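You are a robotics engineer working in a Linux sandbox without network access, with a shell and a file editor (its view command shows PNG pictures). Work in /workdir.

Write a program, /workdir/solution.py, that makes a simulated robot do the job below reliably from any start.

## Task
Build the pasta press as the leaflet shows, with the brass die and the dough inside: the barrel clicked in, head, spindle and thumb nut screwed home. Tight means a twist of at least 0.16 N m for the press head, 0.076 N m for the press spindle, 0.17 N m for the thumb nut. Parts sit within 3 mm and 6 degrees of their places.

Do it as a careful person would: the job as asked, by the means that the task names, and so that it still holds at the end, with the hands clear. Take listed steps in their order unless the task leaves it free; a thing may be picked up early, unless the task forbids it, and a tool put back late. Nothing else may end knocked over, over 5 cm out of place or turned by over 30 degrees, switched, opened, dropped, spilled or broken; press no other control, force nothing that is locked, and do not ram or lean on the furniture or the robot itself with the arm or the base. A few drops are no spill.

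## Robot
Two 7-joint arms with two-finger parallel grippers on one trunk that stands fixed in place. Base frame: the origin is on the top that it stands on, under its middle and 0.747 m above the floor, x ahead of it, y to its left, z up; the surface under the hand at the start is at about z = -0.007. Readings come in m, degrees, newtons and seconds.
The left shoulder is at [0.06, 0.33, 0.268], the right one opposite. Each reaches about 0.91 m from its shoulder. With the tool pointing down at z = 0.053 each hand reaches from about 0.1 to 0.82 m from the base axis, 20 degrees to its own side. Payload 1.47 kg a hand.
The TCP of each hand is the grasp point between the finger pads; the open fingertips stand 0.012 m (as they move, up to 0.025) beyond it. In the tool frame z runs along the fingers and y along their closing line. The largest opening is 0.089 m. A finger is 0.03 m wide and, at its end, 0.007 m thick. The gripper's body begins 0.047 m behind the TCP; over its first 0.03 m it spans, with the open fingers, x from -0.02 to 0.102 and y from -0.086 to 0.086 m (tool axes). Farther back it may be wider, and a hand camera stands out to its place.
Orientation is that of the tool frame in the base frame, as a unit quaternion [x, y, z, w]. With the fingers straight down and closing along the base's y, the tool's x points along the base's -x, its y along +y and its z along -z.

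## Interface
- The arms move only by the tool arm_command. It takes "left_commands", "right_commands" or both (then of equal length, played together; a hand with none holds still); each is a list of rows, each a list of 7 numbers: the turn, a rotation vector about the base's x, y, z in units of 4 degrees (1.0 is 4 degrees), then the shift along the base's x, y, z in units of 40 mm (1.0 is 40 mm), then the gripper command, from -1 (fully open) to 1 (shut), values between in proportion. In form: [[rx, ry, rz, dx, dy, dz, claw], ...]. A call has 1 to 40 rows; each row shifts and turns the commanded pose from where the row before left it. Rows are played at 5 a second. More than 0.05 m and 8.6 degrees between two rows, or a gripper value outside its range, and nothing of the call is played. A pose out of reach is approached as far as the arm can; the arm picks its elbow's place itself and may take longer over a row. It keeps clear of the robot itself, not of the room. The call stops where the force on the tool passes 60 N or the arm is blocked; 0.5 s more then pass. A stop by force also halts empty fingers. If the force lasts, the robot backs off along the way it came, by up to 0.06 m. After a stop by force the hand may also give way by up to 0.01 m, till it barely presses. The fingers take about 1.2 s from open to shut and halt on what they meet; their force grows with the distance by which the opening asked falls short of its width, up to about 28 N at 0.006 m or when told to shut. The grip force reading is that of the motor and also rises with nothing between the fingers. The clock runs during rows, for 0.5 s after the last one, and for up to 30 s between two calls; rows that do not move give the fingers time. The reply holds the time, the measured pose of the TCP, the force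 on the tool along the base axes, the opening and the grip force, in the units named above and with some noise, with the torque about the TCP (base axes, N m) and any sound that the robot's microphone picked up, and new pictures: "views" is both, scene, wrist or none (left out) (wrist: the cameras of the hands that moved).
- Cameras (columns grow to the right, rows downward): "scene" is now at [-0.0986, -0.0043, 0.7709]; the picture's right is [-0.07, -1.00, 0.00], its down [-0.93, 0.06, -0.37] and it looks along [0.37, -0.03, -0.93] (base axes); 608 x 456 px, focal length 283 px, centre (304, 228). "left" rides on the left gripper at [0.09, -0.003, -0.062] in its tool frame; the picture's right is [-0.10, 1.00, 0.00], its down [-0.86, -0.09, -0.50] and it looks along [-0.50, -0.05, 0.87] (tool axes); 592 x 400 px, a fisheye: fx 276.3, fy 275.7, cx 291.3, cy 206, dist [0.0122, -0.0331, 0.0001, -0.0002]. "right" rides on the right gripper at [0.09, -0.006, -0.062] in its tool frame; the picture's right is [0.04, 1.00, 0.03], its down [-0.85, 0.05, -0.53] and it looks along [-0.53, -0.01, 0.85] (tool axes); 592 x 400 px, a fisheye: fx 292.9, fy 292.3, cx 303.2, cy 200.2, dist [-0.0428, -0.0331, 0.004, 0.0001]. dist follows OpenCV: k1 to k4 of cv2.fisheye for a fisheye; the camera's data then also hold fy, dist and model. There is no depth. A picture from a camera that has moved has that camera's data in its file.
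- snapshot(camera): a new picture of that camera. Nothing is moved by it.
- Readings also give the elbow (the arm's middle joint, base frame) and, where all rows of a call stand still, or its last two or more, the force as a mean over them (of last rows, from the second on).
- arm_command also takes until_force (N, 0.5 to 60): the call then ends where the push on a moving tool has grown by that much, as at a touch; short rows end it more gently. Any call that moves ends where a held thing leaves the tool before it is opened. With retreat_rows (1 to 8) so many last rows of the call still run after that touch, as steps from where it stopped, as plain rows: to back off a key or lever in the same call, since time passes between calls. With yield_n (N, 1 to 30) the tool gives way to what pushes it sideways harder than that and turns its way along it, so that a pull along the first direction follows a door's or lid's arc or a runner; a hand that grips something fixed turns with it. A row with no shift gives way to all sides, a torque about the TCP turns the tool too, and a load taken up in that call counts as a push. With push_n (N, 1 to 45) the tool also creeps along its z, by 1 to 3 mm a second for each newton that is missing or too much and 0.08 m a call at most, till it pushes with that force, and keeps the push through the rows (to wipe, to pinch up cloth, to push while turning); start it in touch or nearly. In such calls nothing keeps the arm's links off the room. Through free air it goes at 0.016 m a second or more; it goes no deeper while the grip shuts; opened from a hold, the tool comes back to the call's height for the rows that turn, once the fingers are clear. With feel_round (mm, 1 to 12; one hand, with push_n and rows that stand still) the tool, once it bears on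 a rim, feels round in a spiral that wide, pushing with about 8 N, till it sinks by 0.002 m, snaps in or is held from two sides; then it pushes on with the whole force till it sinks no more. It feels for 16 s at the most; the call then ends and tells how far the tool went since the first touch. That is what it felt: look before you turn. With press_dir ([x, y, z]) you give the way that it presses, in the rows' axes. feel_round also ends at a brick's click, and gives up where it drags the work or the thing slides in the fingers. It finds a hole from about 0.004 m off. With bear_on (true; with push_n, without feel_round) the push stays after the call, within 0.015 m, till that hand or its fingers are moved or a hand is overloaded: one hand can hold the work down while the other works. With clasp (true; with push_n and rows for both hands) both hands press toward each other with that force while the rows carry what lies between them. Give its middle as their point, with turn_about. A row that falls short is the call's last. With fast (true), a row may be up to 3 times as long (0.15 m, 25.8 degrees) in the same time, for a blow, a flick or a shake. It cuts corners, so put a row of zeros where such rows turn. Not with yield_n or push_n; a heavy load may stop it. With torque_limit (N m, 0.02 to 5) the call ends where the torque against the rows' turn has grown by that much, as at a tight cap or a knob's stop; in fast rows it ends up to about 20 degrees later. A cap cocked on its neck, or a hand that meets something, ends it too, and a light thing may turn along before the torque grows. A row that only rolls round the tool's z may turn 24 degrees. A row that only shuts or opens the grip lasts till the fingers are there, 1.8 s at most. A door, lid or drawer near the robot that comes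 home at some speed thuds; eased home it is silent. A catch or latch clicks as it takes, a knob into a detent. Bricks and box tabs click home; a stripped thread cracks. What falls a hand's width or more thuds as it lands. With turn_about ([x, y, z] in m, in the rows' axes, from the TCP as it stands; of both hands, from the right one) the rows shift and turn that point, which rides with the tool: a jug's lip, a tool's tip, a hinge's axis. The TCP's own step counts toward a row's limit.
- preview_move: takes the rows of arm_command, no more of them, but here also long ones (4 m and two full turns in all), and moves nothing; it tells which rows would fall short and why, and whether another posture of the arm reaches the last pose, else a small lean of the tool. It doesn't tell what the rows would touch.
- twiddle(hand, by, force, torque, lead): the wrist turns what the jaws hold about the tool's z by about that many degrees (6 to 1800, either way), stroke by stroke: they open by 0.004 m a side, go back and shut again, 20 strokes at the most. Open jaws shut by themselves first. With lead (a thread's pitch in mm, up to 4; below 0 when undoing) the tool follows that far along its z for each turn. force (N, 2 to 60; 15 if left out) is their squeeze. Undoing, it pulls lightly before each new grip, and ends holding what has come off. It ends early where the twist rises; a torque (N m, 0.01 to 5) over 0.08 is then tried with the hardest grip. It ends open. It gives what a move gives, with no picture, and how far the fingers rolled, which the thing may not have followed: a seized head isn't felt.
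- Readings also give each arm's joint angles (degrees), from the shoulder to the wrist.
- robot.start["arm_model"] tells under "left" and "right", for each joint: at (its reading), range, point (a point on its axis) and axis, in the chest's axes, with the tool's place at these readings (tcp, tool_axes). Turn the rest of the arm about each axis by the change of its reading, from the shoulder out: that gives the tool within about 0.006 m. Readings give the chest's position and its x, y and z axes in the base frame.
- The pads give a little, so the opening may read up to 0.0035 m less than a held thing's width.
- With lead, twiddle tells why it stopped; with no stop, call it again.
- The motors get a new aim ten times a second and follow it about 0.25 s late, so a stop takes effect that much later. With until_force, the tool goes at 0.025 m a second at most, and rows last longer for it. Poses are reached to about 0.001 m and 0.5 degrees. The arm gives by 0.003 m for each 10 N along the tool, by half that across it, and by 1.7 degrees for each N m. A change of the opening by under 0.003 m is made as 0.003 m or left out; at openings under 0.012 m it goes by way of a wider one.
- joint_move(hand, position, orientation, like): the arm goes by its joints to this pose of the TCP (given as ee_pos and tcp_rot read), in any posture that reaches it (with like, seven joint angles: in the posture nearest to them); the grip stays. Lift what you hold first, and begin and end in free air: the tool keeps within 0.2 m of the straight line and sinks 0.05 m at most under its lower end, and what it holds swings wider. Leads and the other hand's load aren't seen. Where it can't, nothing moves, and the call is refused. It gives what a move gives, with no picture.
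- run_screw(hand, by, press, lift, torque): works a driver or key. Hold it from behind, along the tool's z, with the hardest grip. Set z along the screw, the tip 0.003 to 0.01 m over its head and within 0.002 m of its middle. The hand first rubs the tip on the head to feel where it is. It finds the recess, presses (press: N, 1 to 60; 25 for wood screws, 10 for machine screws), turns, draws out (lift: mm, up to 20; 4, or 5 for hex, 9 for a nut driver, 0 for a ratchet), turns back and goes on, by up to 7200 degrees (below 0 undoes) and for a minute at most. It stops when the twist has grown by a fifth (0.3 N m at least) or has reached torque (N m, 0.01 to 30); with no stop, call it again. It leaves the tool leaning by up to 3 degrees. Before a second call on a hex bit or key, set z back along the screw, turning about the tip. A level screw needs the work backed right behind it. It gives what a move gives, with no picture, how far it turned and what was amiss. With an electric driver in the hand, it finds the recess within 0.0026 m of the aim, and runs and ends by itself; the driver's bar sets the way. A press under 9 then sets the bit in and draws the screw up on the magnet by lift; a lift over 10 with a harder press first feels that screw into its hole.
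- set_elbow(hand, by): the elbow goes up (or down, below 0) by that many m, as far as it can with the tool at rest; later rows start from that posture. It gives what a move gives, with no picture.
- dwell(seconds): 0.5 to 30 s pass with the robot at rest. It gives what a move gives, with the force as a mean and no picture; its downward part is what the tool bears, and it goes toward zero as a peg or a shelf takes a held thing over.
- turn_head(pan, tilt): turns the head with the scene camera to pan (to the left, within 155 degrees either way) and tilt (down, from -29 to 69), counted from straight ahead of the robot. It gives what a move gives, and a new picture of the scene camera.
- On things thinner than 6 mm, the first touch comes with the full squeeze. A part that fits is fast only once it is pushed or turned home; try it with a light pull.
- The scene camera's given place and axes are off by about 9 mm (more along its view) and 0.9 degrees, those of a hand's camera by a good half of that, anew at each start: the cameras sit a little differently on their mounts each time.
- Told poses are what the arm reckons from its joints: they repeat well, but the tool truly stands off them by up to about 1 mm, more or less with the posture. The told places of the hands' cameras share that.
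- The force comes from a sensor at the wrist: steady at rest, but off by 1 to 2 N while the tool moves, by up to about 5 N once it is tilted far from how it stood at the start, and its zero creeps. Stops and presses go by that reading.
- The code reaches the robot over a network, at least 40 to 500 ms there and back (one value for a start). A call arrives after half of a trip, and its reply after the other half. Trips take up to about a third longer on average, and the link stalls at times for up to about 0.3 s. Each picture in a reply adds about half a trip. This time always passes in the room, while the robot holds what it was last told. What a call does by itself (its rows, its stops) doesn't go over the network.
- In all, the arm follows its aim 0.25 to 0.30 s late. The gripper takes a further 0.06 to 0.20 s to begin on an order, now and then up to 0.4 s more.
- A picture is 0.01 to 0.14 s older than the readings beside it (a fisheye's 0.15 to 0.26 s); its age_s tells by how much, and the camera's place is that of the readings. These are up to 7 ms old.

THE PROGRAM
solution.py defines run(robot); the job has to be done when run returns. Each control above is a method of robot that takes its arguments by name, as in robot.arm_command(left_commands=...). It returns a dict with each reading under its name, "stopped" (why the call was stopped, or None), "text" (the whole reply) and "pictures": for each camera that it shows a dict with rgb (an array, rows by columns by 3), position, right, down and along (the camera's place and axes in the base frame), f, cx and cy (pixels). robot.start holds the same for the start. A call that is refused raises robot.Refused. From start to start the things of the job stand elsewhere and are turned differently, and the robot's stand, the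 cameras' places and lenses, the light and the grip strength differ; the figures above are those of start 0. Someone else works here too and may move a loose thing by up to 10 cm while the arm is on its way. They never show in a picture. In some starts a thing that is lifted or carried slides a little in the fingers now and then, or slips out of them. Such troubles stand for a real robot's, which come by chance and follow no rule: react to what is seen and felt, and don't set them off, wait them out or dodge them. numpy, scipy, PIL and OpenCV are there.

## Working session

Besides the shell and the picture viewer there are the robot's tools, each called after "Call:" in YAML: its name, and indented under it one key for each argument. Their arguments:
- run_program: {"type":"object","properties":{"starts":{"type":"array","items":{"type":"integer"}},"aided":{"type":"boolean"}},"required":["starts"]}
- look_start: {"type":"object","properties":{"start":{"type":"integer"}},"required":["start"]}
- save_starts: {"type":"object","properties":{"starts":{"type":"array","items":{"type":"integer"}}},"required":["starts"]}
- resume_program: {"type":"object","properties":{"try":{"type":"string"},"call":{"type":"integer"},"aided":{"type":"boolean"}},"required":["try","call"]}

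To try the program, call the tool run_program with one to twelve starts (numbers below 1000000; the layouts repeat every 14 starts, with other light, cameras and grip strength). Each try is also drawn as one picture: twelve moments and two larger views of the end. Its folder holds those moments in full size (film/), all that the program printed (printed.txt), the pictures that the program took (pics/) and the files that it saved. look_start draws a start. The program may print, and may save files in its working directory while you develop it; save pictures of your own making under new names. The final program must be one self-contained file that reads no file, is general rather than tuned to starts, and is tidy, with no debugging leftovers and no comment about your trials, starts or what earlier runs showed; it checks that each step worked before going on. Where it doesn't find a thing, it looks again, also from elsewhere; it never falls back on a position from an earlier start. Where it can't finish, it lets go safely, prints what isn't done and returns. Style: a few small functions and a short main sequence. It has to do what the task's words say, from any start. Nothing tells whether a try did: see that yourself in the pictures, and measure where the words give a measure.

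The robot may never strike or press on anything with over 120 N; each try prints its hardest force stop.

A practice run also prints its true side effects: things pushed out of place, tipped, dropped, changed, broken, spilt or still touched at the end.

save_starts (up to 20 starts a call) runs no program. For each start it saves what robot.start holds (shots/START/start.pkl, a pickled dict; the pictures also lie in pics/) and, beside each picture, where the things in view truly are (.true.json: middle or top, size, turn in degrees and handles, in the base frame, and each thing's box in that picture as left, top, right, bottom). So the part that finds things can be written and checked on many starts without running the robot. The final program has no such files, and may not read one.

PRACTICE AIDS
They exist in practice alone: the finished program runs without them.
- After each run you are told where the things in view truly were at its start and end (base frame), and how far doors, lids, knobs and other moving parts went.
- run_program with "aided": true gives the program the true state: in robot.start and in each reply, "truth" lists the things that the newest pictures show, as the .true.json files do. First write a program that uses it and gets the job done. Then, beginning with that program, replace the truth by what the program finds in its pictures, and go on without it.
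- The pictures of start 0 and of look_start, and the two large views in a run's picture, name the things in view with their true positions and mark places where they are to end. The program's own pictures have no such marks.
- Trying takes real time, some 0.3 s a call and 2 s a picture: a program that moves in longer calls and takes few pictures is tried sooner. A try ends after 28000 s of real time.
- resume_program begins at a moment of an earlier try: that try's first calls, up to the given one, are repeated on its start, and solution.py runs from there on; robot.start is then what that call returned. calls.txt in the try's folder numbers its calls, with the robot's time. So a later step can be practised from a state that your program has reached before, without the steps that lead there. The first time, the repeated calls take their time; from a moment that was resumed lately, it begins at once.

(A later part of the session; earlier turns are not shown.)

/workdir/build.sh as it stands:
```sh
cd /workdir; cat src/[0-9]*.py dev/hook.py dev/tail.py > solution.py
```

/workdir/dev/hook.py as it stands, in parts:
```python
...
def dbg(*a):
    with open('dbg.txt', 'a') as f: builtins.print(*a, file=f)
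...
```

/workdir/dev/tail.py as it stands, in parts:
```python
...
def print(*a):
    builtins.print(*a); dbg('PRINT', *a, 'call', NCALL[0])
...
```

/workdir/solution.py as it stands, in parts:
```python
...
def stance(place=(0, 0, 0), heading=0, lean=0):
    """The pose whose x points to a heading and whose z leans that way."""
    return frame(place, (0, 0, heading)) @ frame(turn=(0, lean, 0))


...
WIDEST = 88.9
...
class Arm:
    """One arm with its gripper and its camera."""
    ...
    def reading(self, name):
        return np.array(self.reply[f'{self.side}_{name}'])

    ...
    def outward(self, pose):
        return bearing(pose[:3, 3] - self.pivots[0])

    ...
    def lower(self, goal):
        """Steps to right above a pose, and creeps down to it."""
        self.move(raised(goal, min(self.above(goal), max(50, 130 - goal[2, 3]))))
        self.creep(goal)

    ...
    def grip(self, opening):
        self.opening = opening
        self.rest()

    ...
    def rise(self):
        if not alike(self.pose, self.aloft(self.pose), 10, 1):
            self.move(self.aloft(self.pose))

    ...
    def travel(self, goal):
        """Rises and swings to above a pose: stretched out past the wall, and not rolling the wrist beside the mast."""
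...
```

```bash
cd /workdir && cat > tmp/t67.py <<'EOF'
import re,glob
n=0;k=0
for f in sorted(glob.glob('runs/03[135]_*/dbg.txt')):
    T={int(l.split()[0]):float(l.split()[1]) for l in open(f.replace('dbg','calls')) if l[0].isdigit()}
    R=[m.groups() for l in open(f) for m in [re.match(r'(\d+) (\S+) ([lr]) t\d+ .* w([\d.]+) ([\d.]+) q',l)] if m]
    for h in 'lr':
        H=[r for r in R if r[2]==h]
        for p,a,b in zip(H,H[1:],H[2:]):
            if a[1].endswith('grip/rest') and not b[1].endswith(('grip/rest','screw')):
                n+=1
                if abs(float(a[3])-float(b[3]))>1.2 and k<22 and float(b[3])>5: k+=1; print(f[5:17],a[0],a[1],p[3:],a[3:],b[3:],'%.1f'%(T.get(int(a[0]),0)-T.get(int(a[0])-1,0)))
print(n,k)
EOF
python tmp/t67.py; for x in 112:317 112:380 113:333 113:394 125:259 125:319 109:323 127:247; do awk -v n=${x#*:} -v x=$x '$1==n-1{t=$2} $1==n{printf "%s %.1fs; ", x,$2-t}' runs/035_start${x%:*}/calls.txt; done
```

```text
035_start100 211 survey/grip/rest ('64.3', '0.0') ('82.4', '0.0') ('88.3', '0.1') 6.2
035_start126 554 take/grip/rest ('52.5', '0.1') ('37.1', '26.8') ('12.0', '1.6') 2.0
1809 2
112:317 2.1s; 112:380 1.7s; 113:333 2.3s; 113:394 1.7s; 125:259 2.3s; 125:319 1.8s; 109:323 1.5s; 127:247 2.0s; 
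```

```bash
cd /workdir && cat > dev/p2.py <<'EOF'

def run(robot):
    T = {t['name']: t for t in robot.start['truth']}['pasta dough']
    c = 1e3 * np.array(T['centre']); foot, top = 1e3 * np.array(T['foot_top_z']); D = top - foot
    arm = Arm(robot, 'left' if c[1] > 0 else 'right', stance((199, -26, -8)))
    f = open('out.txt', 'w'); print('D', D, T.get('size'), file=f)
    goal = stance((*c[:2], foot + 16)); goal = stance(goal[:3, 3], arm.outward(goal))
    arm.grip(D + 14); arm.travel(goal); arm.lower(goal)
    def go(ws, dz=0):
        t = arm.reply['time']
        arm.reply = robot.arm_command(**{arm.side + '_commands': [[0, 0, 0, 0, 0, dz * (-1) ** i / 40, 1 - 2 * w / WIDEST] for i, w in enumerate(ws)]})
        return '%.1f,%.1f,%.1fs%s' % (D - arm.width, arm.reading('finger_force'), arm.reply['time'] - t, 'L' * ('left the tool' in arm.reply['text']))
    def trial(name, fn, n):
        out = []
        for _ in range(n):
            w, r = fn(); out.append(r + '>' + go([w] * 3).rsplit(',', 1)[0]); go([D + 14] * 2)
        print(name, *out, file=f); f.flush()
    for sq in (4.8, 6, 7.2):
        trial(f'moving {sq}', lambda: (D - sq, go([D - sq] * 6, 0.3)), 6)
    for sq in (4.8, 6):
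        trial(f'ramp {sq}', lambda: (D - sq, go([D - sq + x for x in (12, 12, 8, 8, 4, 4, 0, 0, 0, 0)], 0.3)), 6)
    for sq in (3, 4.8, 6, 7.2):
        trial(f'direct {sq}', lambda: (D - sq, go([D - sq] * 3)), 6)
    for sq in (8, 9, 10, 11, 12):
        trial(f'moving {sq}', lambda: (D - sq, go([D - sq] * 6, 0.3)), 1)
        trial(f'  check', lambda: (D - 6, go([D - 6] * 6, 0.3)), 1)
    arm.rise()
EOF
cat src/[0-9]*.py dev/p2.py > solution.py
```

```text
(no output)
```

Call:
run_program:
  starts: [112,115,120,100]
  aided: true

```text
start 112: the program ran to its end; ended at 320 s after 198 calls; force stops 0; side effects: none; picture: runs/036_start112/film.png
truly, at the start (base frame, m): brass die middle [0.109, 0.192, 0.002], turned -119.0 degrees; pasta dough middle [0.329, 0.203, 0.011], turned -66.0 degrees; press piston middle [0.27, 0.114, 0.004], turned -62.0 degrees; press crank middle [0.053, -0.2, 0.017], turned -90.0 degrees; press barrel middle [0.322, 0.007, 0.039], turned -89.0 degrees; press head middle [0.159, -0.15, 0.008], turned -77.0 degrees; press spindle middle [0.285, -0.176, 0.052], turned -122.0 degrees; thumb nut middle [0.188, -0.299, 0.001], turned -53.0 degrees; pasta press leaflet middle [0.5, -0.026, 0.125], turned -97.0 degrees; spindle block middle [0.285, -0.176, 0.01], turned -122.0 degrees; dowel middle [0.295, 0.411, 0.016], turned 178.0 degrees
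truly, at the end (base frame, m): brass die middle [0.109, 0.192, 0.002], turned -119.0 degrees; pasta dough middle [0.263, 0.263, 0.011], turned -70.0 degrees; press piston middle [0.27, 0.114, 0.004], turned -62.0 degrees; press crank middle [0.053, -0.2, 0.017], turned -90.0 degrees; press barrel middle [0.322, 0.007, 0.039], turned -89.0 degrees; press head middle [0.159, -0.15, 0.008], turned -77.0 degrees; press spindle middle [0.285, -0.176, 0.052], turned -122.0 degrees; thumb nut middle [0.188, -0.299, 0.001], turned -53.0 degrees; pasta press leaflet middle [0.5, -0.026, 0.125], turned -97.0 degrees; spindle block middle [0.285, -0.176, 0.01], turned -122.0 degrees; dowel middle [0.295, 0.411, 0.016], turned 178.0 degrees; dowel middle [0.248, 0.413, 0.016], turned 178.0 degrees; dowel middle [0.199, 0.414, 0.016], turned -2.0 degrees; dowel rest middle [0.223, 0.413, 0.004], turned -92.0 degrees; steel die middle [0.1, 0.102, 0.002], turned -72.0 degrees; dowel middle [0.154, 0.415, 0.016], turned 178.0 degrees

start 115: the program ran to its end; ended at 343 s after 198 calls; force stops 0; side effects: pp dough broken; picture: runs/036_start115/film.png
truly, at the start (base frame, m): brass die middle [0.112, 0.221, 0.008], turned -66.0 degrees; pasta dough middle [0.348, 0.178, 0.017], turned -124.0 degrees; press piston middle [0.188, 0.217, 0.01], turned -115.0 degrees; press crank middle [0.049, -0.202, 0.022], turned -73.0 degrees; press barrel middle [0.213, 0.089, 0.042], turned -38.0 degrees; press head middle [0.144, -0.17, 0.014], turned -82.0 degrees; press spindle middle [0.253, -0.141, 0.055], turned -105.0 degrees; thumb nut middle [0.225, -0.271, 0.007], turned -66.0 degrees; pasta press leaflet middle [0.431, -0.152, 0.125], turned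 -88.0 degrees; dowel middle [0.29, 0.421, 0.023], turned 177.0 degrees; dowel middle [0.242, 0.424, 0.023], turned 177.0 degrees; dowel middle [0.193, 0.426, 0.023], turned 177.0 degrees; dowel rest middle [0.216, 0.425, 0.011], turned -93.0 degrees; mill paddle middle [0.233, -0.457, 0.045], turned -63.0 degrees; dowel middle [0.141, 0.429, 0.023], turned -3.0 degrees; spindle block middle [0.253, -0.141, 0.016], turned -105.0 degrees
truly, at the end (base frame, m): brass die middle [0.112, 0.221, 0.008], turned -66.0 degrees; pasta dough middle [0.35, 0.178, 0.017], turned -127.0 degrees; press piston middle [0.188, 0.217, 0.01], turned -115.0 degrees; press crank middle [0.049, -0.202, 0.022], turned -73.0 degrees; press barrel middle [0.213, 0.089, 0.042], turned -38.0 degrees; press head middle [0.144, -0.17, 0.014], turned -82.0 degrees; press spindle middle [0.253, -0.141, 0.055], turned -105.0 degrees; thumb nut middle [0.225, -0.271, 0.007], turned -66.0 degrees; pasta press leaflet middle [0.431, -0.152, 0.125], turned -88.0 degrees; dowel middle [0.29, 0.421, 0.023], turned 177.0 degrees; mill paddle middle [0.233, -0.457, 0.045], turned -63.0 degrees; dowel middle [0.242, 0.424, 0.023], turned 177.0 degrees; spindle block middle [0.253, -0.141, 0.016], turned -105.0 degrees; steel die middle [0.084, 0.117, 0.008], turned -73.0 degrees; dowel middle [0.193, 0.426, 0.023], turned 177.0 degrees; dowel rest middle [0.216, 0.425, 0.011], turned -93.0 degrees

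start 120: the program ran to its end; ended at 328 s after 199 calls; force stops 0; side effects: none; picture: runs/036_start120/film.png
truly, at the start (base frame, m): brass die middle [0.032, 0.186, 0.003], turned -112.0 degrees; pasta dough middle [0.378, 0.098, 0.012], turned -89.0 degrees; press piston middle [0.1, 0.208, 0.005], turned -108.0 degrees; press crank middle [0.06, -0.117, 0.018], turned -70.0 degrees; press barrel middle [0.206, 0.084, 0.039], turned -74.0 degrees; press head middle [0.141, -0.179, 0.009], turned -108.0 degrees; press spindle middle [0.318, -0.166, 0.052], turned -109.0 degrees; thumb nut middle [0.229, -0.271, 0.002], turned -110.0 degrees; pasta press leaflet middle [0.513, 0.024, 0.127], turned -97.0 degrees; dowel middle [0.316, 0.392, 0.016], turned 173.0 degrees; dowel middle [0.271, 0.397, 0.016], turned 173.0 degrees; spindle block middle [0.318, -0.166, 0.011], turned -109.0 degrees; dowel middle [0.226, 0.402, 0.016], turned 173.0 degrees; dowel rest middle [0.247, 0.4, 0.005], turned -97.0 degrees; dowel middle [0.181, 0.407, 0.016], turned 173.0 degrees; steel die middle [0.097, 0.1, 0.003], turned -77.0 degrees
truly, at the end (base frame, m): brass die middle [0.032, 0.186, 0.003], turned -112.0 degrees; pasta dough middle [0.376, 0.1, 0.012], turned -86.0 degrees; press piston middle [0.1, 0.208, 0.005], turned -108.0 degrees; press crank middle [0.06, -0.117, 0.018], turned -70.0 degrees; press barrel middle [0.206, 0.084, 0.039], turned -74.0 degrees; press head middle [0.141, -0.179, 0.009], turned -108.0 degrees; press spindle middle [0.318, -0.166, 0.052], turned -109.0 degrees; thumb nut middle [0.229, -0.271, 0.002], turned -110.0 degrees; pasta press leaflet middle [0.513, 0.024, 0.127], turned -97.0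 degrees; spindle block middle [0.318, -0.166, 0.011], turned -109.0 degrees; steel die middle [0.097, 0.1, 0.003], turned -77.0 degrees; dowel middle [0.316, 0.392, 0.016], turned 173.0 degrees

start 100: the program crashed; ended at 15 s after 4 calls; force stops 0; side effects: the hand isn't clear of pp dough; picture: runs/036_start100/film.png
truly, at the start (base frame, m): brass die middle [0.084, 0.201, 0.0], turned -66.0 degrees; pasta dough middle [0.272, 0.149, 0.01], turned -81.0 degrees; press piston middle [0.2, 0.201, 0.002], turned -96.0 degrees; press crank middle [0.057, -0.145, 0.016], turned -97.0 degrees; press barrel middle [0.24, 0.072, 0.037], turned -75.0 degrees; press head middle [0.14, -0.166, 0.007], turned -97.0 degrees; press spindle middle [0.271, -0.179, 0.05], turned -83.0 degrees; thumb nut middle [0.13, -0.268, 0.0], turned -107.0 degrees; dowel middle [0.299, 0.414, 0.013], turned -4.0 degrees; dowel middle [0.255, 0.417, 0.013], turned -4.0 degrees; pasta press leaflet middle [0.486, -0.022, 0.12], turned -101.0 degrees; dowel middle [0.21, 0.42, 0.013], turned -4.0 degrees; dowel rest middle [0.233, 0.418, 0.002], turned -94.0 degrees; dowel middle [0.165, 0.422, 0.013], turned -4.0 degrees; spindle block middle [0.271, -0.179, 0.009], turned -83.0 degrees; drying rack leaflet middle [0.536, 0.694, 0.12], turned -94.0 degrees
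truly, at the end (base frame, m): brass die middle [0.084, 0.201, 0.0], turned -66.0 degrees; pasta dough middle [0.272, 0.149, 0.01], turned -81.0 degrees; press piston middle [0.2, 0.201, 0.002], turned -96.0 degrees; press crank middle [0.057, -0.145, 0.016], turned -97.0 degrees; press barrel middle [0.24, 0.072, 0.037], turned -75.0 degrees; press head middle [0.14, -0.166, 0.007], turned -97.0 degrees; press spindle middle [0.271, -0.179, 0.05], turned -83.0 degrees; thumb nut middle [0.13, -0.268, 0.0], turned -107.0 degrees; steel die middle [0.098, 0.111, 0.0], turned -74.0 degrees; dowel middle [0.299, 0.414, 0.013], turned -4.0 degrees; pasta press leaflet middle [0.486, -0.022, 0.12], turned -101.0 degrees; dowel middle [0.255, 0.417, 0.013], turned -4.0 degrees; dowel rest middle [0.233, 0.418, 0.002], turned -94.0 degrees; dowel middle [0.21, 0.42, 0.013], turned -4.0 degrees; dowel middle [0.165, 0.422, 0.013], turned -4.0 degrees; spindle block middle [0.271, -0.179, 0.009], turned -83.0 degrees
Traceback (most recent call last):
  File "solution.py", line 1198, in run
    arm.grip(D + 14); arm.travel(goal); arm.lower(goal)
                                        ~~~~~~~~~^^^^^^
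  File "solution.py", line 581, in lower
    self.creep(goal)
    ~~~~~~~~~~^^^^^^
  File "solution.py", line 576, in creep
    raise Trouble('the hand met something on its way down')
<run_path>.Trouble: the hand met something on its way down
```

```bash
cd /workdir && sh build.sh; cat runs/036_start115/out.txt runs/036_start112/out.txt
```

```text
D 34.0 [0.034, 0.034, 0.034]
moving 4.8 -2.4,0.8,2.0sL>4.0,3.0 3.6,1.0,2.2sL>4.0,1.4 4.4,1.2,2.2s>4.4,1.5 4.8,2.0,2.3s>5.2,2.1 4.4,1.5,2.4s>4.4,1.3 5.2,1.9,2.5s>5.2,2.4
moving 6 5.2,2.5,2.3s>5.2,2.0 5.2,2.5,2.5s>5.2,2.5 5.6,3.1,2.3s>5.6,2.5 0.4,1.0,1.9sL>5.6,1.9 -2.4,0.6,2.1sL>6.0,2.8 5.6,2.1,2.3s>5.6,1.8
moving 7.2 6.4,2.7,2.3s>6.4,3.0 6.4,3.0,2.3s>6.4,2.9 6.4,3.5,2.3s>6.4,2.7 6.4,2.6,2.3s>6.4,2.9 6.4,3.4,2.3s>6.4,2.8 6.4,3.3,2.5s>6.4,2.5
ramp 4.8 4.4,0.1,3.6sL>4.0,1.5 4.8,0.9,2.9s>4.8,1.0 1.2,0.3,3.1sL>4.8,1.0 4.4,1.2,3.0sL>4.8,1.6 4.4,1.4,3.0sL>4.4,0.9 1.6,0.4,3.4sL>4.4,0.8
ramp 6 5.2,2.7,3.6sL>5.2,1.7 6.0,1.8,2.9s>6.0,2.1 5.6,1.2,2.9s>5.6,1.3 6.0,1.9,3.0s>6.0,1.8 5.6,0.9,2.9s>5.6,1.8 -3.2,0.9,3.4sL>5.6,1.5
direct 3 2.8,0.0,1.7s>2.8,0.1 2.8,0.0,1.7s>2.8,0.0 2.8,0.2,1.7s>2.8,0.0 2.8,0.1,1.7s>2.8,0.1 2.8,0.1,1.7s>2.8,0.0 2.8,0.1,1.7s>2.8,0.0
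direct 4.8 4.4,0.5,1.7s>4.4,0.9 4.8,1.0,1.7s>4.8,1.4 4.4,0.5,1.6s>4.4,0.9 4.0,1.3,1.7s>4.0,0.7 4.8,1.1,1.8s>4.8,1.2 4.4,1.0,1.8s>4.4,1.0
direct 6 5.6,1.5,1.8s>5.6,1.7 6.4,2.1,1.9s>6.4,2.1 5.6,1.6,1.7s>5.6,1.4 4.8,3.7,2.0sL>5.6,1.3 6.0,2.5,2.3s>6.0,2.1 5.6,2.0,1.7s>5.6,1.4
direct 7.2 6.4,2.2,1.7s>6.4,2.5 6.4,2.9,1.7s>6.4,2.9 6.4,3.2,1.7s>6.4,2.5 6.4,2.5,1.7s>6.4,2.8 6.4,2.9,1.7s>6.4,3.0 6.4,2.8,1.7s>6.4,2.7
moving 8 0.0,0.0,2.2sL>7.6,3.4
  check 5.6,0.0,2.0sL>5.2,1.2
moving 9 8.0,3.7,2.3s>8.0,3.6
  check 5.6,1.3,2.3s>5.6,0.4
moving 10 7.6,4.4,2.4sL>9.2,3.3
  check 6.4,0.0,2.3s>6.4,0.1
moving 11 10.0,4.2,2.3s>10.0,4.2
  check 6.0,0.1,2.3s>6.0,0.0
moving 12 12.8,0.0,3.7s>10.0,6.9
  check 6.4,0.0,2.4s>6.4,0.1
D 37.0 [0.036, 0.036, 0.036]
moving 4.8 5.0,0.1,2.4s>5.0,0.0 5.0,0.0,2.2s>5.0,0.0 5.0,0.0,2.2s>5.0,0.0 5.0,0.1,2.2s>5.0,0.1 5.0,0.0,2.3s>5.0,0.0 5.0,0.0,2.2s>5.0,0.1
moving 6 6.2,0.3,2.1s>6.2,0.1 6.2,0.0,2.2s>6.2,0.0 6.2,0.1,2.2s>6.2,0.1 6.2,0.1,2.2s>6.2,0.1 6.2,0.0,2.2s>6.2,0.0 6.2,0.1,2.3s>6.2,0.0
moving 7.2 7.0,0.1,2.2s>7.0,0.0 7.0,0.0,2.2s>7.0,0.1 7.0,0.1,2.4s>7.0,0.0 7.0,0.0,2.2s>7.0,0.0 7.0,0.1,2.2s>7.0,0.0 7.0,0.1,2.4s>7.0,0.0
ramp 4.8 5.0,0.1,2.8s>5.0,0.1 5.0,0.1,2.9s>5.0,0.1 5.0,0.1,2.8s>5.0,0.2 5.0,0.0,2.8s>5.0,0.1 5.0,0.0,2.8s>5.0,0.0 5.0,0.1,2.8s>5.0,0.0
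ramp 6 6.2,0.1,3.0s>6.2,0.1 6.2,0.0,2.8s>6.2,0.0 6.2,0.1,2.9s>6.2,0.2 6.2,0.1,2.8s>6.2,0.0 6.2,0.0,2.9s>6.2,0.0 6.2,0.0,3.0s>6.2,0.1
direct 3 3.0,0.1,1.6s>3.0,0.1 3.0,0.0,1.6s>3.0,0.2 3.0,0.1,1.6s>3.0,0.1 3.0,0.0,1.6s>3.0,0.0 3.0,0.1,1.6s>3.0,0.0 3.0,0.0,1.7s>3.0,0.0
direct 4.8 5.0,0.1,1.6s>5.0,0.1 5.0,0.0,1.6s>5.0,0.1 5.0,0.1,1.6s>5.0,0.0 5.0,0.1,1.6s>5.0,0.1 5.0,0.1,1.8s>5.0,0.0 5.0,0.2,1.6s>5.0,0.1
direct 6 6.2,0.1,1.6s>6.2,0.2 6.2,0.1,1.6s>6.2,0.1 6.2,0.0,1.6s>6.2,0.2 6.2,0.1,1.6s>6.2,0.1 6.2,0.2,1.6s>6.2,0.1 6.2,0.2,1.5s>6.2,0.0
direct 7.2 7.0,0.0,1.6s>7.0,0.1 7.0,0.0,1.5s>7.0,0.0 7.0,0.0,1.8s>7.0,0.0 7.4,0.1,1.7s>7.4,0.0 7.4,0.0,1.6s>7.4,0.1 7.4,0.0,1.6s>7.4,0.0
moving 8 8.2,0.1,2.2s>8.2,0.1
  check 6.2,0.0,2.2s>6.2,0.0
moving 9 9.4,0.1,2.2s>9.4,0.1
  check 6.2,0.1,2.2s>6.2,0.1
moving 10 10.2,0.1,2.1s>10.2,0.1
  check 6.2,0.1,2.2s>6.2,0.0
moving 11 11.4,0.1,2.3s>11.4,0.0
  check 6.2,0.1,2.4s>6.2,0.0
moving 12 12.2,0.1,2.2s>12.2,0.0
  check 6.2,0.2,2.2s>6.2,0.1
```

```bash
cd /workdir; cat runs/036_start120/out.txt
```

```text
D 36.0 [0.036, 0.036, 0.036]
moving 4.8 3.6,2.5,2.1s>4.0,2.9 4.0,3.0,2.2s>4.0,2.2 4.0,2.4,2.2s>4.0,2.4 4.0,2.5,2.2s>4.0,2.9 4.0,2.5,2.2s>4.0,3.3 4.0,2.6,2.2s>4.0,2.8
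moving 6 4.4,4.2,2.2s>4.4,4.0 4.4,3.3,2.2s>4.4,3.0 4.0,2.7,2.4s>4.0,3.4 4.8,4.0,2.2s>4.8,4.0 4.4,4.1,2.2s>4.4,3.6 4.4,3.4,2.4s>4.4,3.7
moving 7.2 5.2,4.8,2.2s>5.2,5.2 4.8,4.5,2.2s>4.8,4.2 5.2,4.4,2.4s>5.2,4.8 5.2,5.1,2.2s>5.2,5.1 4.8,4.4,2.4s>4.8,4.2 5.2,4.8,2.4s>5.2,4.5
ramp 4.8 3.6,2.3,3.0s>3.6,3.0 3.6,2.5,3.0s>3.6,2.1 3.6,2.6,3.0s>3.6,2.3 3.6,2.4,3.0s>3.6,2.6 3.6,2.1,3.0s>3.6,2.9 3.6,2.1,3.4s>3.6,2.5
ramp 6 4.4,3.5,3.2s>4.4,3.6 4.4,3.7,3.2s>4.4,3.6 4.4,3.4,3.0s>4.4,3.8 4.4,3.6,3.4s>4.4,3.7 4.8,3.4,3.2s>4.8,3.3 4.8,3.7,3.6s>4.8,4.3
direct 3 2.4,1.3,1.5s>2.4,1.5 2.4,1.3,1.8sL>2.4,1.4 2.8,1.5,1.6s>2.8,1.7 2.4,1.1,1.6s>2.4,1.8 2.8,1.6,1.6s>2.8,1.9 2.4,1.7,1.5s>2.4,0.4
direct 4.8 3.6,1.8,1.6s>3.6,2.5 3.6,2.4,1.6s>3.6,2.3 3.6,2.6,1.6s>3.6,2.2 3.6,3.0,1.6s>3.6,2.4 3.6,2.9,1.8s>3.6,2.9 3.6,2.8,1.6s>3.6,2.2
direct 6 4.4,3.3,1.6s>4.4,3.6 4.4,3.0,1.6s>4.4,3.4 4.0,3.4,1.8s>4.0,3.0 4.8,3.7,1.6s>4.8,4.1 4.4,3.3,1.6s>4.4,3.5 4.4,3.3,1.6s>4.4,3.5
direct 7.2 5.2,4.8,1.6s>5.2,4.8 4.8,4.2,1.8s>4.8,4.8 5.2,5.0,1.6s>5.2,4.7 5.2,4.4,1.8s>5.2,4.6 4.8,3.7,1.6s>4.8,4.4 5.2,4.7,1.8s>5.2,4.5
moving 8 5.2,4.9,2.2s>5.2,4.9
  check 4.4,3.9,2.2s>4.4,3.4
moving 9 6.0,6.5,2.4s>6.0,5.7
  check 4.8,4.2,2.4s>4.8,3.9
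moving 10 6.8,7.8,2.3s>6.8,8.3
  check 4.4,3.8,2.2s>4.4,4.0
moving 11 6.8,9.3,2.4s>6.8,9.1
  check 4.8,4.3,2.2s>4.8,4.3
moving 12 7.6,10.6,2.4s>7.6,10.6
  check 4.4,3.7,2.2s>4.4,3.4
```

```bash
cd /workdir && wc -l src/*.py && cat src/50_arm.py
```

```text
  176 src/10_geometry.py
   54 src/20_models.py
  114 src/30_vision.py
   91 src/40_search.py
  209 src/50_arm.py
  301 src/60_bench.py
  245 src/70_steps.py
 1190 total
# ---------------------------------------------------------------- the arms

TIPS = frame((0, 0, 24.5), (180, 0, 0))   # the hand's frame: at the fingertips, z up, x to the camera
CRUISE = 320                              # the height at which the fingertips clear everything
DOWN = [0, 0, -1]
WIDEST = 88.9
PLAY = 14                                 # by how much the fingers open wider than a part
POISE = 60                                # how far back from a part the hand pauses for a look
BACKDROP = 335                            # how far behind the ring an elbow is still off the wall


class Arm:
    """One arm with its gripper and its camera."""

    def __init__(self, robot, side, stand):
        self.robot, self.side, self.reply = robot, side, robot.start
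        self.model = robot.start['arm_model'][side]
        self.chest = 1000 * np.array(robot.start['chest position'])
        self.pivots = self.chest + 1000 * np.array(self.model['point'])
        self.stand = stand
        self.mount = np.eye(4)
        self.opening = WIDEST
        self.load = self.held = None    # the part in the hand, and its pose there

    def reading(self, name):
        return np.array(self.reply[f'{self.side}_{name}'])

    @property
    def pose(self):
        turn = Rotation.from_quat(self.reading('tcp_rot')).as_rotvec(degrees=True)
        return frame(1000 * self.reading('ee_pos'), turn) @ TIPS

    @property
    def width(self):
        return 1000 * self.reading('gripper_width')

    @property
    def empty(self):
        return self.width < 8 or self.reading('finger_force') < 1.5

    @property
    def scale(self):
        return norm(self.stand[:, 0])

    def above(self, pose):
        return self.pose[2, 3] - pose[2, 3]

    def span(self, pose):
        return norm(pose[:2, 3] - self.pivots[0][:2])

    def outward(self, pose):
        return bearing(pose[:3, 3] - self.pivots[0])

    def behind(self, points):
        """How far points lie from the ring toward the wall."""
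        return (points - self.stand[:3, 3]) @ self.stand[:3, 0] / self.scale

    def aloft(self, pose):
        """The nearest pose where the hand can turn freely."""
        return frame(min(0, 200 - self.behind(pose[:3, 3])) * self.stand[:3, 0]) @ cruising(pose)

    def forward(self, joints):
        """The hand's pose and the two ends of the elbow at these joint angles."""
        hand = np.eye(4)
        hand[:3] = np.c_[np.transpose(self.model['tool_axes']), self.chest + 1000 * np.array(self.model['tcp'])]
        axes = np.array(self.model['axis'])
        elbow = self.pivots[3] + np.outer((-15, 85) if self.side == 'left' else (15, -85), axes[3])
        for i in reversed(range(7)):
            swing = frame(turn=axes[i] * (joints[i] - self.model['at'][i]))
            swing[:3, 3] = self.pivots[i] - carry(swing, self.pivots[i])
            hand, elbow = swing @ hand, carry(swing, elbow) if i < 3 else elbow
        return hand @ TIPS, elbow

    def solve(self, goal):
        """Joint angles that give a pose with the elbow up and off the wall."""
        def misses(joints):
            hand, elbow = self.forward(joints)
            return np.r_[hand[:3, 3] - goal[:3, 3], 3 * turn_of(inv(goal) @ hand),
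                         0.1 * np.maximum(self.behind(elbow) - BACKDROP, 0), 0.02 * joints[2]]

        sign, out = (-1 if self.side == 'left' else 1), self.outward(goal)
        joints = np.array([sign * out, -10, 0, 120, 0, 70, sign * wrapped(out - bearing(goal[:, 0]))])
        for damping in np.geomspace(0.001, 0.5, 18):
            slopes = slopes_of(misses, joints)
            step = -np.linalg.solve(slopes.T @ slopes + damping * np.eye(7), slopes.T @ misses(joints))
            joints += step * 20 / max(20, abs(step).max())
        limits = (np.array(self.model['range']) + (2, -2)).T
        if norm(misses(joints)[:-1]) > 1 or any(outside(joints, limits)) or self.behind(goal[:3, 3]) > 270:
            raise Trouble('it is out of reach')
        return joints

    def way(self, goal, count):
        """So many poses that the hand passes on a swing to a goal, and whether the elbow keeps off the wall."""
        postures = np.linspace(self.reading('joint angles'), self.solve(goal), count + 1)
        hands, elbows = zip(*map(self.forward, postures[1:]))
        return hands, self.behind(np.vstack(elbows)).max() < BACKDROP + 20

    def effort(self, goal):
        """How far the elbow has to swivel on the way down to a pose; infinite if that is out of reach."""
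        with suppress(Trouble):
            return max(abs(self.solve(pose)[2]) for pose in np.linspace(goal, cruising(goal), 3))
        return np.inf

    def call(self, control, **how):
        try:
            self.reply = getattr(self.robot, control)(**how)
        except self.robot.Refused as refusal:
            raise Trouble(refusal) from None
        if 'left the tool' in self.reply['text']:
            self.load = None
            raise Slipped('it slipped out of the fingers')

    def rows(self, goal, pace):
        start, end = self.pose @ inv(TIPS), goal @ inv(TIPS)
        turn, shift = turn_of(end @ inv(start)), end[:3, 3] - start[:3, 3]
        count = min(int(max(norm(shift) / pace, norm(turn) / 8)) + 1, 38)
        return [np.r_[turn / 4, shift / 40] / count] * count + [np.zeros(6)] * 2

    def commands(self, rows):
        claw = np.clip(1 - 2 * self.opening / WIDEST, -1, 1)
        return {f'{self.side}_commands': [np.r_[row, claw].tolist() for row in rows]}

    def move(self, goal, pace=30):
        """Goes straight to a pose through free air, by so many millimetres a row."""
        for allowed in (1, 6):
            self.call('arm_command', **self.commands(self.rows(goal, pace)))
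            if norm(self.pose[:3, 3] - goal[:3, 3]) < allowed:
                return
            if self.reply['stopped']:
                break
        raise Trouble(f'the {self.side} arm fell short')

    def feel(self, goal, pace, force):
        """Goes toward a pose till it meets a force. Gives how far above the pose it ends."""
        self.call('arm_command', **self.commands(self.rows(goal, pace)), until_force=force)
        return self.above(goal)

    def creep(self, goal):
        """Goes down to a pose so that a touch would stop it."""
        if self.feel(goal, 5, 4) > 3:
            raise Trouble('the hand met something on its way down')

    def lower(self, goal):
        """Steps to right above a pose, and creeps down to it."""
        self.move(raised(goal, min(self.above(goal), max(50, 130 - goal[2, 3]))))
        self.creep(goal)

    def can_move(self, goal):
        return self.robot.preview_move(**self.commands(self.rows(goal, 12)))['text'].startswith('every row')

    def rest(self, **how):
        self.call('arm_command', **self.commands([np.zeros(6)] * 3), **how)

    def press(self, force):
        """Bears down with a force. Tells whether something snapped in."""
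        self.rest(push_n=min(force, 45), press_dir=DOWN)
        if force > 45 and 'snap' not in self.reply['text']:
            self.feel(raised(self.pose, -8), 0.5, force - 45)
        return 'snap' in self.reply['text']

    def grip(self, opening):
        self.opening = opening
        self.rest()

    def take(self, kind):
        """Shuts the fingers on a part, softly on the dough."""
        width = kind.width * self.scale
        self.grip(width - 4.8 if kind is DOUGH else 0)
        if self.empty or abs(self.width - width) > 7:
            raise Trouble('the fingers did not take it')

    def let_go(self):
        self.load = None
        self.grip(self.width + PLAY)
        self.move(backed(self.pose, 45), 15)

    def look(self):
        self.rest(views='wrist')
        return View(self.reply['pictures'][self.side], self.mount)

    def rise(self):
        if not alike(self.pose, self.aloft(self.pose), 10, 1):
            self.move(self.aloft(self.pose))

    def swing(self, joints):
        goal, _ = self.forward(joints)
        tool = goal @ inv(TIPS)
        self.call('joint_move', hand=self.side, position=(tool[:3, 3] / 1000).tolist(), like=joints.tolist(),
                  orientation=Rotation.from_matrix(tool[:3, :3]).as_quat().tolist())
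        if not alike(self.pose, goal, 10, 4):
            raise Trouble(f'the {self.side} arm fell short')

    def travel(self, goal):
        """Rises and swings to above a pose: stretched out past the wall, and not rolling the wrist beside the mast."""
        self.rise()
        goal = cruising(goal)
        start, end = self.reading('joint angles'), self.solve(goal)
        here, there = norm(self.pose[:2, 3]), norm(goal[:2, 3])
        if not self.way(goal, 8)[1]:
            self.swing(np.array([(start[0] + end[0]) / 2, 25, (start[2] + end[2]) / 2, 58, 0, 97, end[6]]))
        elif min(here, there) < 175:
            self.swing(np.r_[start[:6], end[6]] if here > there else np.r_[end[:6], start[6]])
        self.swing(end)


def cruising(pose):
    return raised(pose, CRUISE - pose[2, 3])
```

```bash
cd /workdir && cat src/60_bench.py
```

```text
# ---------------------------------------------------------------- the bench

MAST = [Tube(58, -10, 40), Box(-80, 55, 28, 40, 108), Box(-110, 18, 20, 108, 800)]
ARM_FOOT = [Tube(63, -10, 10), Tube(48, 10, 330)]
LEAFLET = [Box(0, 200, 900, 0, 300)]
OVERHANGS = [(112, 0, 86), (-57, 0, 104)]   # the corners of a leaning hand that come nearest to the bench
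SURE = 0.37                                 # the likeness from which a thing counts as seen


def hand_points(opening):
    """Points on the skin of a hand."""
    half = opening / 2
    shape = [Box(-15, 15, half + 8, 0, 12), Box(-15, 15, half + 15, 12, 50), Box(-18, 18, half + 48, 55, 110),
             Box(-22, 22, 53, 72, 140), Tube(38, 102, 170), Tube(46, 170, 300),
             Box(-57, 78, 22, 104, 144), Box(78, 112, 20, 86, 124)]
    points = np.mgrid[-60:120:7, -98:99:7, 0:300:7].reshape(3, -1).T
    return points[abs(distance(shape, points) + 1) < 3.6]


def find_stand(robot):
    """The rough pose of the stand; the head looks round if the first pictures don't show it."""
    views = [View(picture) for picture in robot.start['pictures'].values()]
    for pan in (None, 0, 50, -50):
        if pan is not None:
            views.append(View(robot.turn_head(pan=pan, tilt=60)['pictures']['scene']))
        rough = search(STAND, views, frame((450, 0, -5)), 750)[0][1]
        score, pose = max((search(STAND, [view], rough, 90)[0] for view in views), key=lambda entry: entry[0])
        if score > 0.13:
            return pose
    raise Trouble('the stand was not found')


def grips(kind, part, floor):
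    """Poses of the hand that take a part as it stands or lies, each with how much it is disliked."""
    facing = bearing(part[:, 0 if abs(part[2, 2]) > 0.5 else 2])
    for (rank, (x, z)), turn, lean in product(enumerate(kind.holds), range(0, 360, 10), range(-56, 33, 8)):
        goal = stance(carry(part, (x, 0, z)), facing + turn, lean)
        held = inv(goal) @ part
        if abs(held[1, 2]) < 0.1 and (abs(held[1, 0]) < 0.1 and abs(held[1, 1]) > 0.5 or not x):
            slant = lean_of(held)
            goal = goal @ frame((np.clip(slant / 4, -11, 11), 0, np.clip(12 - abs(slant) / 4, -12, 0)))
            yield 2 * rank + abs(lean) / 4, raised(goal, max(0, floor + 2 + 15 * abs(goal[2, 0]) - goal[2, 3]))


def fit_to_enter(kind, held):
    """Whether a part that is held so can go into the press: from above, and the crank near its hub."""
    return abs(lean_of(held)) < 48 and (kind is not CRANK or inv(held)[0, 3] < -30)


class Bench:
    """The arms that reach the stand, and where the things are, in the stand's own frame."""

    def __init__(self, robot):
        stand = find_stand(robot)
        near, far = sorted((Arm(robot, side, stand) for side in ('left', 'right')), key=lambda arm: arm.span(stand))
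        self.arms, self.arm = [near, far] if far.span(stand) < 550 else [near], far
        self.places, self.bases, self.built, self.barred, self.yellow = {}, {}, {}, [], 0
        views = [self.calibrate(arm) for arm in self.arms][-1]
        self.former = self.survey(0)
        self.spot(views[4:] + self.former)
        self.clearings = [(a + b) / 2 for a, b in combinations(self.places.values(), 2)] + [*self.places.values()]

    def use(self, arm):
        """Changes to an arm; the other one makes room."""
        if arm is not self.arm:
            self.arm.travel(self.arm.aloft(stance(self.arm.pivots[0] + (280, 0, 0))))
            self.arm = arm

    def gap(self, arm, goal, skin, built):
        """How near the points on a hand and its load come to other things, with the hand at a pose."""
        things = {STAND: np.eye(4)} | self.places | built
        shapes = [(arm.stand @ place, kind.shape) for kind, place in things.items()]
        shapes += [(arm.stand @ place, kind.base) for kind, place in self.bases.items()]
        shapes += [(frame((*each.pivots[0][:2], 0)), ARM_FOOT) for each in self.arms]
        shapes += [(stance(heading=arm.reply['head pan, tilt'][0]), MAST),
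                   (arm.stand @ stance((max((inv(arm.stand) @ goal)[0, 3] + 50, 120), 0, 0), lean=30), LEAFLET)]
        return min(distance(shape, carry(inv(pose) @ goal, skin)).min() for pose, shape in shapes)

    def open_above(self, arm, goal, skin, built):
        return all(self.gap(arm, raised(goal, lift), skin, built) > 2 for lift in range(0, CRUISE, 20))

    def strain(self, arm, goal, skin, built):
        """How awkward it is for a hand to be at a pose; infinite if it would touch something."""
        gap = self.gap(arm, goal, skin, built)
        if gap < 2 or carry(inv(arm.stand) @ goal, OVERHANGS)[:, 2].min() < 4:
            return np.inf
        return 60 / gap + (wrapped(bearing(goal[:, 0]) - arm.outward(goal)) / 110) ** 2 + arm.span(goal) / 50

    def easiest(self, options, skin, built):
        """The arms and poses of those options (dislike, arm, pose) that are clear and in reach, the easiest first."""
        queue = sorted((dislike + self.strain(arm, goal, skin, built), False, i)
                       for i, (dislike, arm, goal) in enumerate(options))
        while queue and queue[0][0] < np.inf:
            cost, reckoned, i = heappop(queue)
            _, arm, goal = options[i]
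            if reckoned:
                yield arm, goal
            elif self.open_above(arm, goal, skin, built):
                heappush(queue, (cost + arm.effort(goal) / 10, True, i))

    def hop(self, stop):
        """Swings the hand with its part to above a near pose, after rising as far as the things on the way ask."""
        def room(pose):
            return min(self.gap(arm, pose, skin, self.built), *carry(inv(arm.stand) @ pose, skin)[:, 2])

        arm, lift = self.arm, 0
        skin = np.vstack([hand_points(arm.width), points_of(arm.load.shape, arm.held)])
        stop = raised(stop, arm.above(stop))
        way, safe = arm.way(stop, 4)
        while lift < CRUISE and any(room(raised(pose, lift)) < 15 for pose in way):
            lift += 15
        if not safe or stop[2, 3] + lift > CRUISE + 30:
            raise Trouble('there is no low way')
        if lift:
            arm.move(raised(arm.pose, lift), 20)
        arm.swing(arm.solve(raised(stop, lift)))

    def convey(self, goal):
        """Brings the hand above a pose. A part is carried low, where it would not fall far."""
        arm = self.arm
        if arm.load:
            between = inv(cruising(arm.pose)) @ cruising(goal)
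            with suppress(Trouble):
                for stop in arm.way(goal, 1 + int(norm([*between[:3, 3], *turn_of(between)]) / 50))[0]:
                    self.hop(stop)
                return
        arm.travel(goal)

    def approach(self, options, failed=()):
        """Takes the first of these arms and poses that works, and brings that hand above it."""
        failed = list(failed)
        for arm, goal in options:
            if not any(arm is other and alike(goal, pose, 20, 15) for other, pose in failed):
                with suppress(Trouble):
                    self.use(arm)
                    self.convey(goal)
                    if arm.can_move(goal):
                        return arm, goal
                failed.append((arm, goal))
            if len(failed) > 40:
                break
        raise Trouble('no hand gets there')

    def hover(self, x, z, turns=(0, -40, 40, -80, 80)):
        """Brings the hand upright above a point of the stand, with its camera turned so far from outward."""
        spot = self.arm.stand @ frame((x, 0, z))
        return self.approach((self.arm, stance(spot[:3, 3], self.arm.outward(spot) + turn)) for turn in turns)

    def probe(self, x, z, reach, force=3):
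        """Feels down to below a point with the shut fingers. Gives how far above the point they stop."""
        arm, goal = self.hover(x, z)
        arm.grip(0)
        arm.move(raised(goal, 40))
        arm.feel(raised(goal, 8), 5, 3)
        return arm.feel(raised(goal, -reach), 1, force) - reach

    def peer(self):
        """Looks into the barrel. Gives by how much the yellow in there has changed since the last look."""
        arm, _ = self.hover(0, RIM)
        view, before = arm.look(), self.yellow
        mouth = carry(inv(view.pose) @ arm.stand, lattice(11, 2) + (0, 0, RIM))
        _, green, blue = np.median(sample(view.rgb, view.project(mouth))[0], axis=0) + 10
        self.yellow = (green - blue) / (green + blue)
        return abs(self.yellow - before)

    def tour(self, arm, stops):
        """Pictures from those of these stops that the arm reaches: x, y, z, heading and lean."""
        views = []
        for x, y, z, heading, lean in stops:
            spot = arm.stand @ frame((x, y, 0))
            goal = stance((*spot[:2, 3], z), arm.outward(spot) + heading, lean)
            with suppress(Trouble):
                self.approach([(arm, goal)] if arm.effort(goal) < np.inf else [])
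                arm.move(goal)
                views.append(arm.look())
        return views

    def calibrate(self, arm):
        """Measures the stand, its size, and how the arm's camera sits. Gives the pictures."""
        def adjust(guesses, shape, cover=(), reach=12, rise=10):
            slack = (10, 10, rise, 0, 0, 5, 0.05, 5, 5, 5, 0.5, 0.5, 0.5)
            fits = [fit(shape, guess, views, slack, reach, cover) for guess in guesses]
            arm.stand, mount, quality = max(fits, key=lambda entry: entry[2])
            arm.mount = arm.mount @ mount
            for view in views:
                view.pose = view.pose @ mount
            return quality

        views = self.tour(arm, [(0, 0, CRUISE, heading, 0) for heading in (-135, -45, 45, 135)])
        adjust([search(STAND, views, arm.stand @ sized(scale), 90)[0][1] for scale in (0.94, 1, 1.07)], STAND.shape)
        attitudes = ((150, 0), (90, -25), (0, 15), (-45, -15), (-90, -25), (-150, 0))
        views += self.tour(arm, [(0, 0, 185, *attitude) for attitude in attitudes])
        adjust([arm.stand], STAND.shape)
        if adjust([arm.stand], [RING, *BOLTS], CASTING, 5) < 0.6:
            raise Trouble('the stand could not be measured')
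        arm.stand = raised(arm.stand, self.probe(COLUMN.x, RING.top, 8))
        arm.rise()
        adjust([arm.stand], [RING, *BOLTS], CASTING, 5, rise=0)
        return views

    def spot(self, views):
        """Notes where the loose parts stand. Gives the scores of those that the views show."""
        stand, seen = self.arm.stand, dict.fromkeys(self.places.keys() & {SPARE}, 1)
        sightings = [(score, kind, inv(stand) @ pose) for kind in PARTS + [SPARE] if kind not in self.built
                     for score, pose in search(kind, views, stand, 390) if score > SURE]
        for score, kind, place in sorted(sightings, key=lambda entry: (entry[1] is SPARE, -entry[0])):
            if kind not in seen and all(norm((place - self.places[other])[:2, 3]) > 28 for other in seen):
                seen[kind], self.places[kind] = score, place
                if kind.base:
                    self.bases[kind] = place
        return seen

    def in_base(self, kind, pose):
        return kind in self.bases and norm((inv(self.arm.stand) @ pose - self.bases[kind])[:3, 3]) < 15

    def survey(self, y):
        """Pictures of the bench all round, from above the stand or from beside it."""
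        self.arms[-1].grip(WIDEST)
        return self.tour(self.arms[-1], [(0, y, CRUISE, heading, 0) for heading in range(-150, 151, 60)])

    def suspects(self, kind):
        """Places where a part may be: where it seems to stand and where the bench has changed, from more and more views."""
        views, stand = [], self.arms[-1].stand
        for y in (0, 190, -190):
            views += self.survey(y)
            found = [(self.spot(views).get(kind, 0), stand @ self.places.pop(kind, np.eye(4)))]
            for centre in changes(views, self.former, stand) if y == 0 else ():
                score, pose = best_first(search(kind, views, centre, 30, tilt)[0] for tilt in kind.tilts)[0]
                found.append((score - max(0, *likeness(kind, kind.shape, pose, HERE, self.former)), pose))
            taken = [(0, 0), *(place[:2, 3] for place in self.places.values())]
            for score, pose in best_first(found)[:4]:
                middle = carry(inv(stand) @ pose, (0, 0, top_of(kind) / 2))[:2]
                if score > 0.2 and norm(middle - taken, axis=1).min() > 22:
                    taken.append(middle)
                    yield inv(stand) @ pose

    def inspect(self, kind, place):
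        """Looks closely at a place from three sides. If the part is there, notes how it stands or lies."""
        arm, views = self.arm, []
        x, y, _ = carry(place, (0, 0, top_of(kind) / 2))
        arm.grip(WIDEST)
        for heading in (0, 120, 240):
            options = [(back / 10 + abs(turn) / 10 + lean / 4, arm,
                        stance(carry(arm.stand, (x * (1 - back / 500), y * (1 - back / 500), 55 + top_of(kind) + back)),
                               heading + turn, lean))
                       for back, turn, lean in product((0, 40, 90, 150), (-40, 0, 40), (0, 20))]
            with suppress(Trouble):
                arm.lower(self.approach(self.easiest(options, hand_points(WIDEST), self.built))[1])
                views.append(arm.look())
        score, pose = identify(kind, views, arm.stand @ frame((x, y, 0))) if views else (0, None)
        if score > 0.35:
            self.places[kind] = inv(arm.stand) @ pose
        return kind in self.places

    def find(self, kind):
        """Tells whether a part is on the bench; looks for it if its place is not known."""
        return kind in self.places or any(self.inspect(kind, place) for place in self.suspects(kind))

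    def seats(self, arm, kind):
        """The poses that a part may have when it has entered the press."""
        seat = arm.stand @ frame((0, 0, kind.heights[1]))
        if kind is CRANK:
            return [seat @ stance(heading=bearing(self.built[SPINDLE][:, 0]) + turn) @ frame((THROW, 0, 0))
                    for turn in range(0, 360, 90)]
        return [seat @ stance(heading=turn) for turn in ((-90, 90) if kind is BARREL else range(0, 360, 30))]

    def entries(self, arm, kind, held):
        """The poses of the hand that put a held part in its seat, the easiest first."""
        options = [(0, arm, seat @ inv(held)) for seat in self.seats(arm, kind)]
        return self.easiest(options, hand_points(kind.width * arm.scale + PLAY), {})

    def grasps(self, kind, place, direct):
        """The arms and the poses from which they go in to take a part, either to fit it or only to shift it."""
        options, skin = [], hand_points(kind.width * self.arm.scale + PLAY)
        for arm in self.arms:
            part = arm.stand @ place
            for dislike, goal in grips(kind, part, arm.stand[2, 3]):
                held = inv(goal) @ part
                room = distance(kind.shape, carry(inv(held), skin[skin[:, 2] > 68])).min()
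                if room > 0 and (fit_to_enter(kind, held) or not direct):
                    options.append((dislike + 100 * ((abs(lean_of(held)) + 42) // 90), arm, goal))
        for arm, goal in self.easiest(options, skin, self.built):
            poised, held = backed(goal, POISE), inv(goal) @ arm.stand @ place
            if self.open_above(arm, poised, skin, self.built) and (not direct or any(self.entries(arm, kind, held))):
                yield arm, poised

    def berths(self, arm, kind):
        """The poses of the hand that set a held part down, upright if it can, where it is easy to take again."""
        load, options = points_of(kind.shape, arm.held), []
        for clearing, heading, tilt in product(self.clearings, range(0, 360, 45), (0, 90, -90)):
            goal = stance(heading=heading, lean=tilt - lean_of(arm.held))
            points = carry(goal, load)
            goal[:3, 3] = (arm.stand @ clearing)[:3, 3] - (*points[:, :2].mean(0), points[:, 2].min())
            if goal[2, 2] > 0.5:
                options.append((abs(tilt), arm, goal))
        skin = np.vstack([hand_points(arm.width + PLAY), load])
        for _, goal in self.easiest(options, skin, self.built):
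            if any(self.grasps(kind, inv(arm.stand) @ goal @ arm.held, True)):
                yield arm, goal
```

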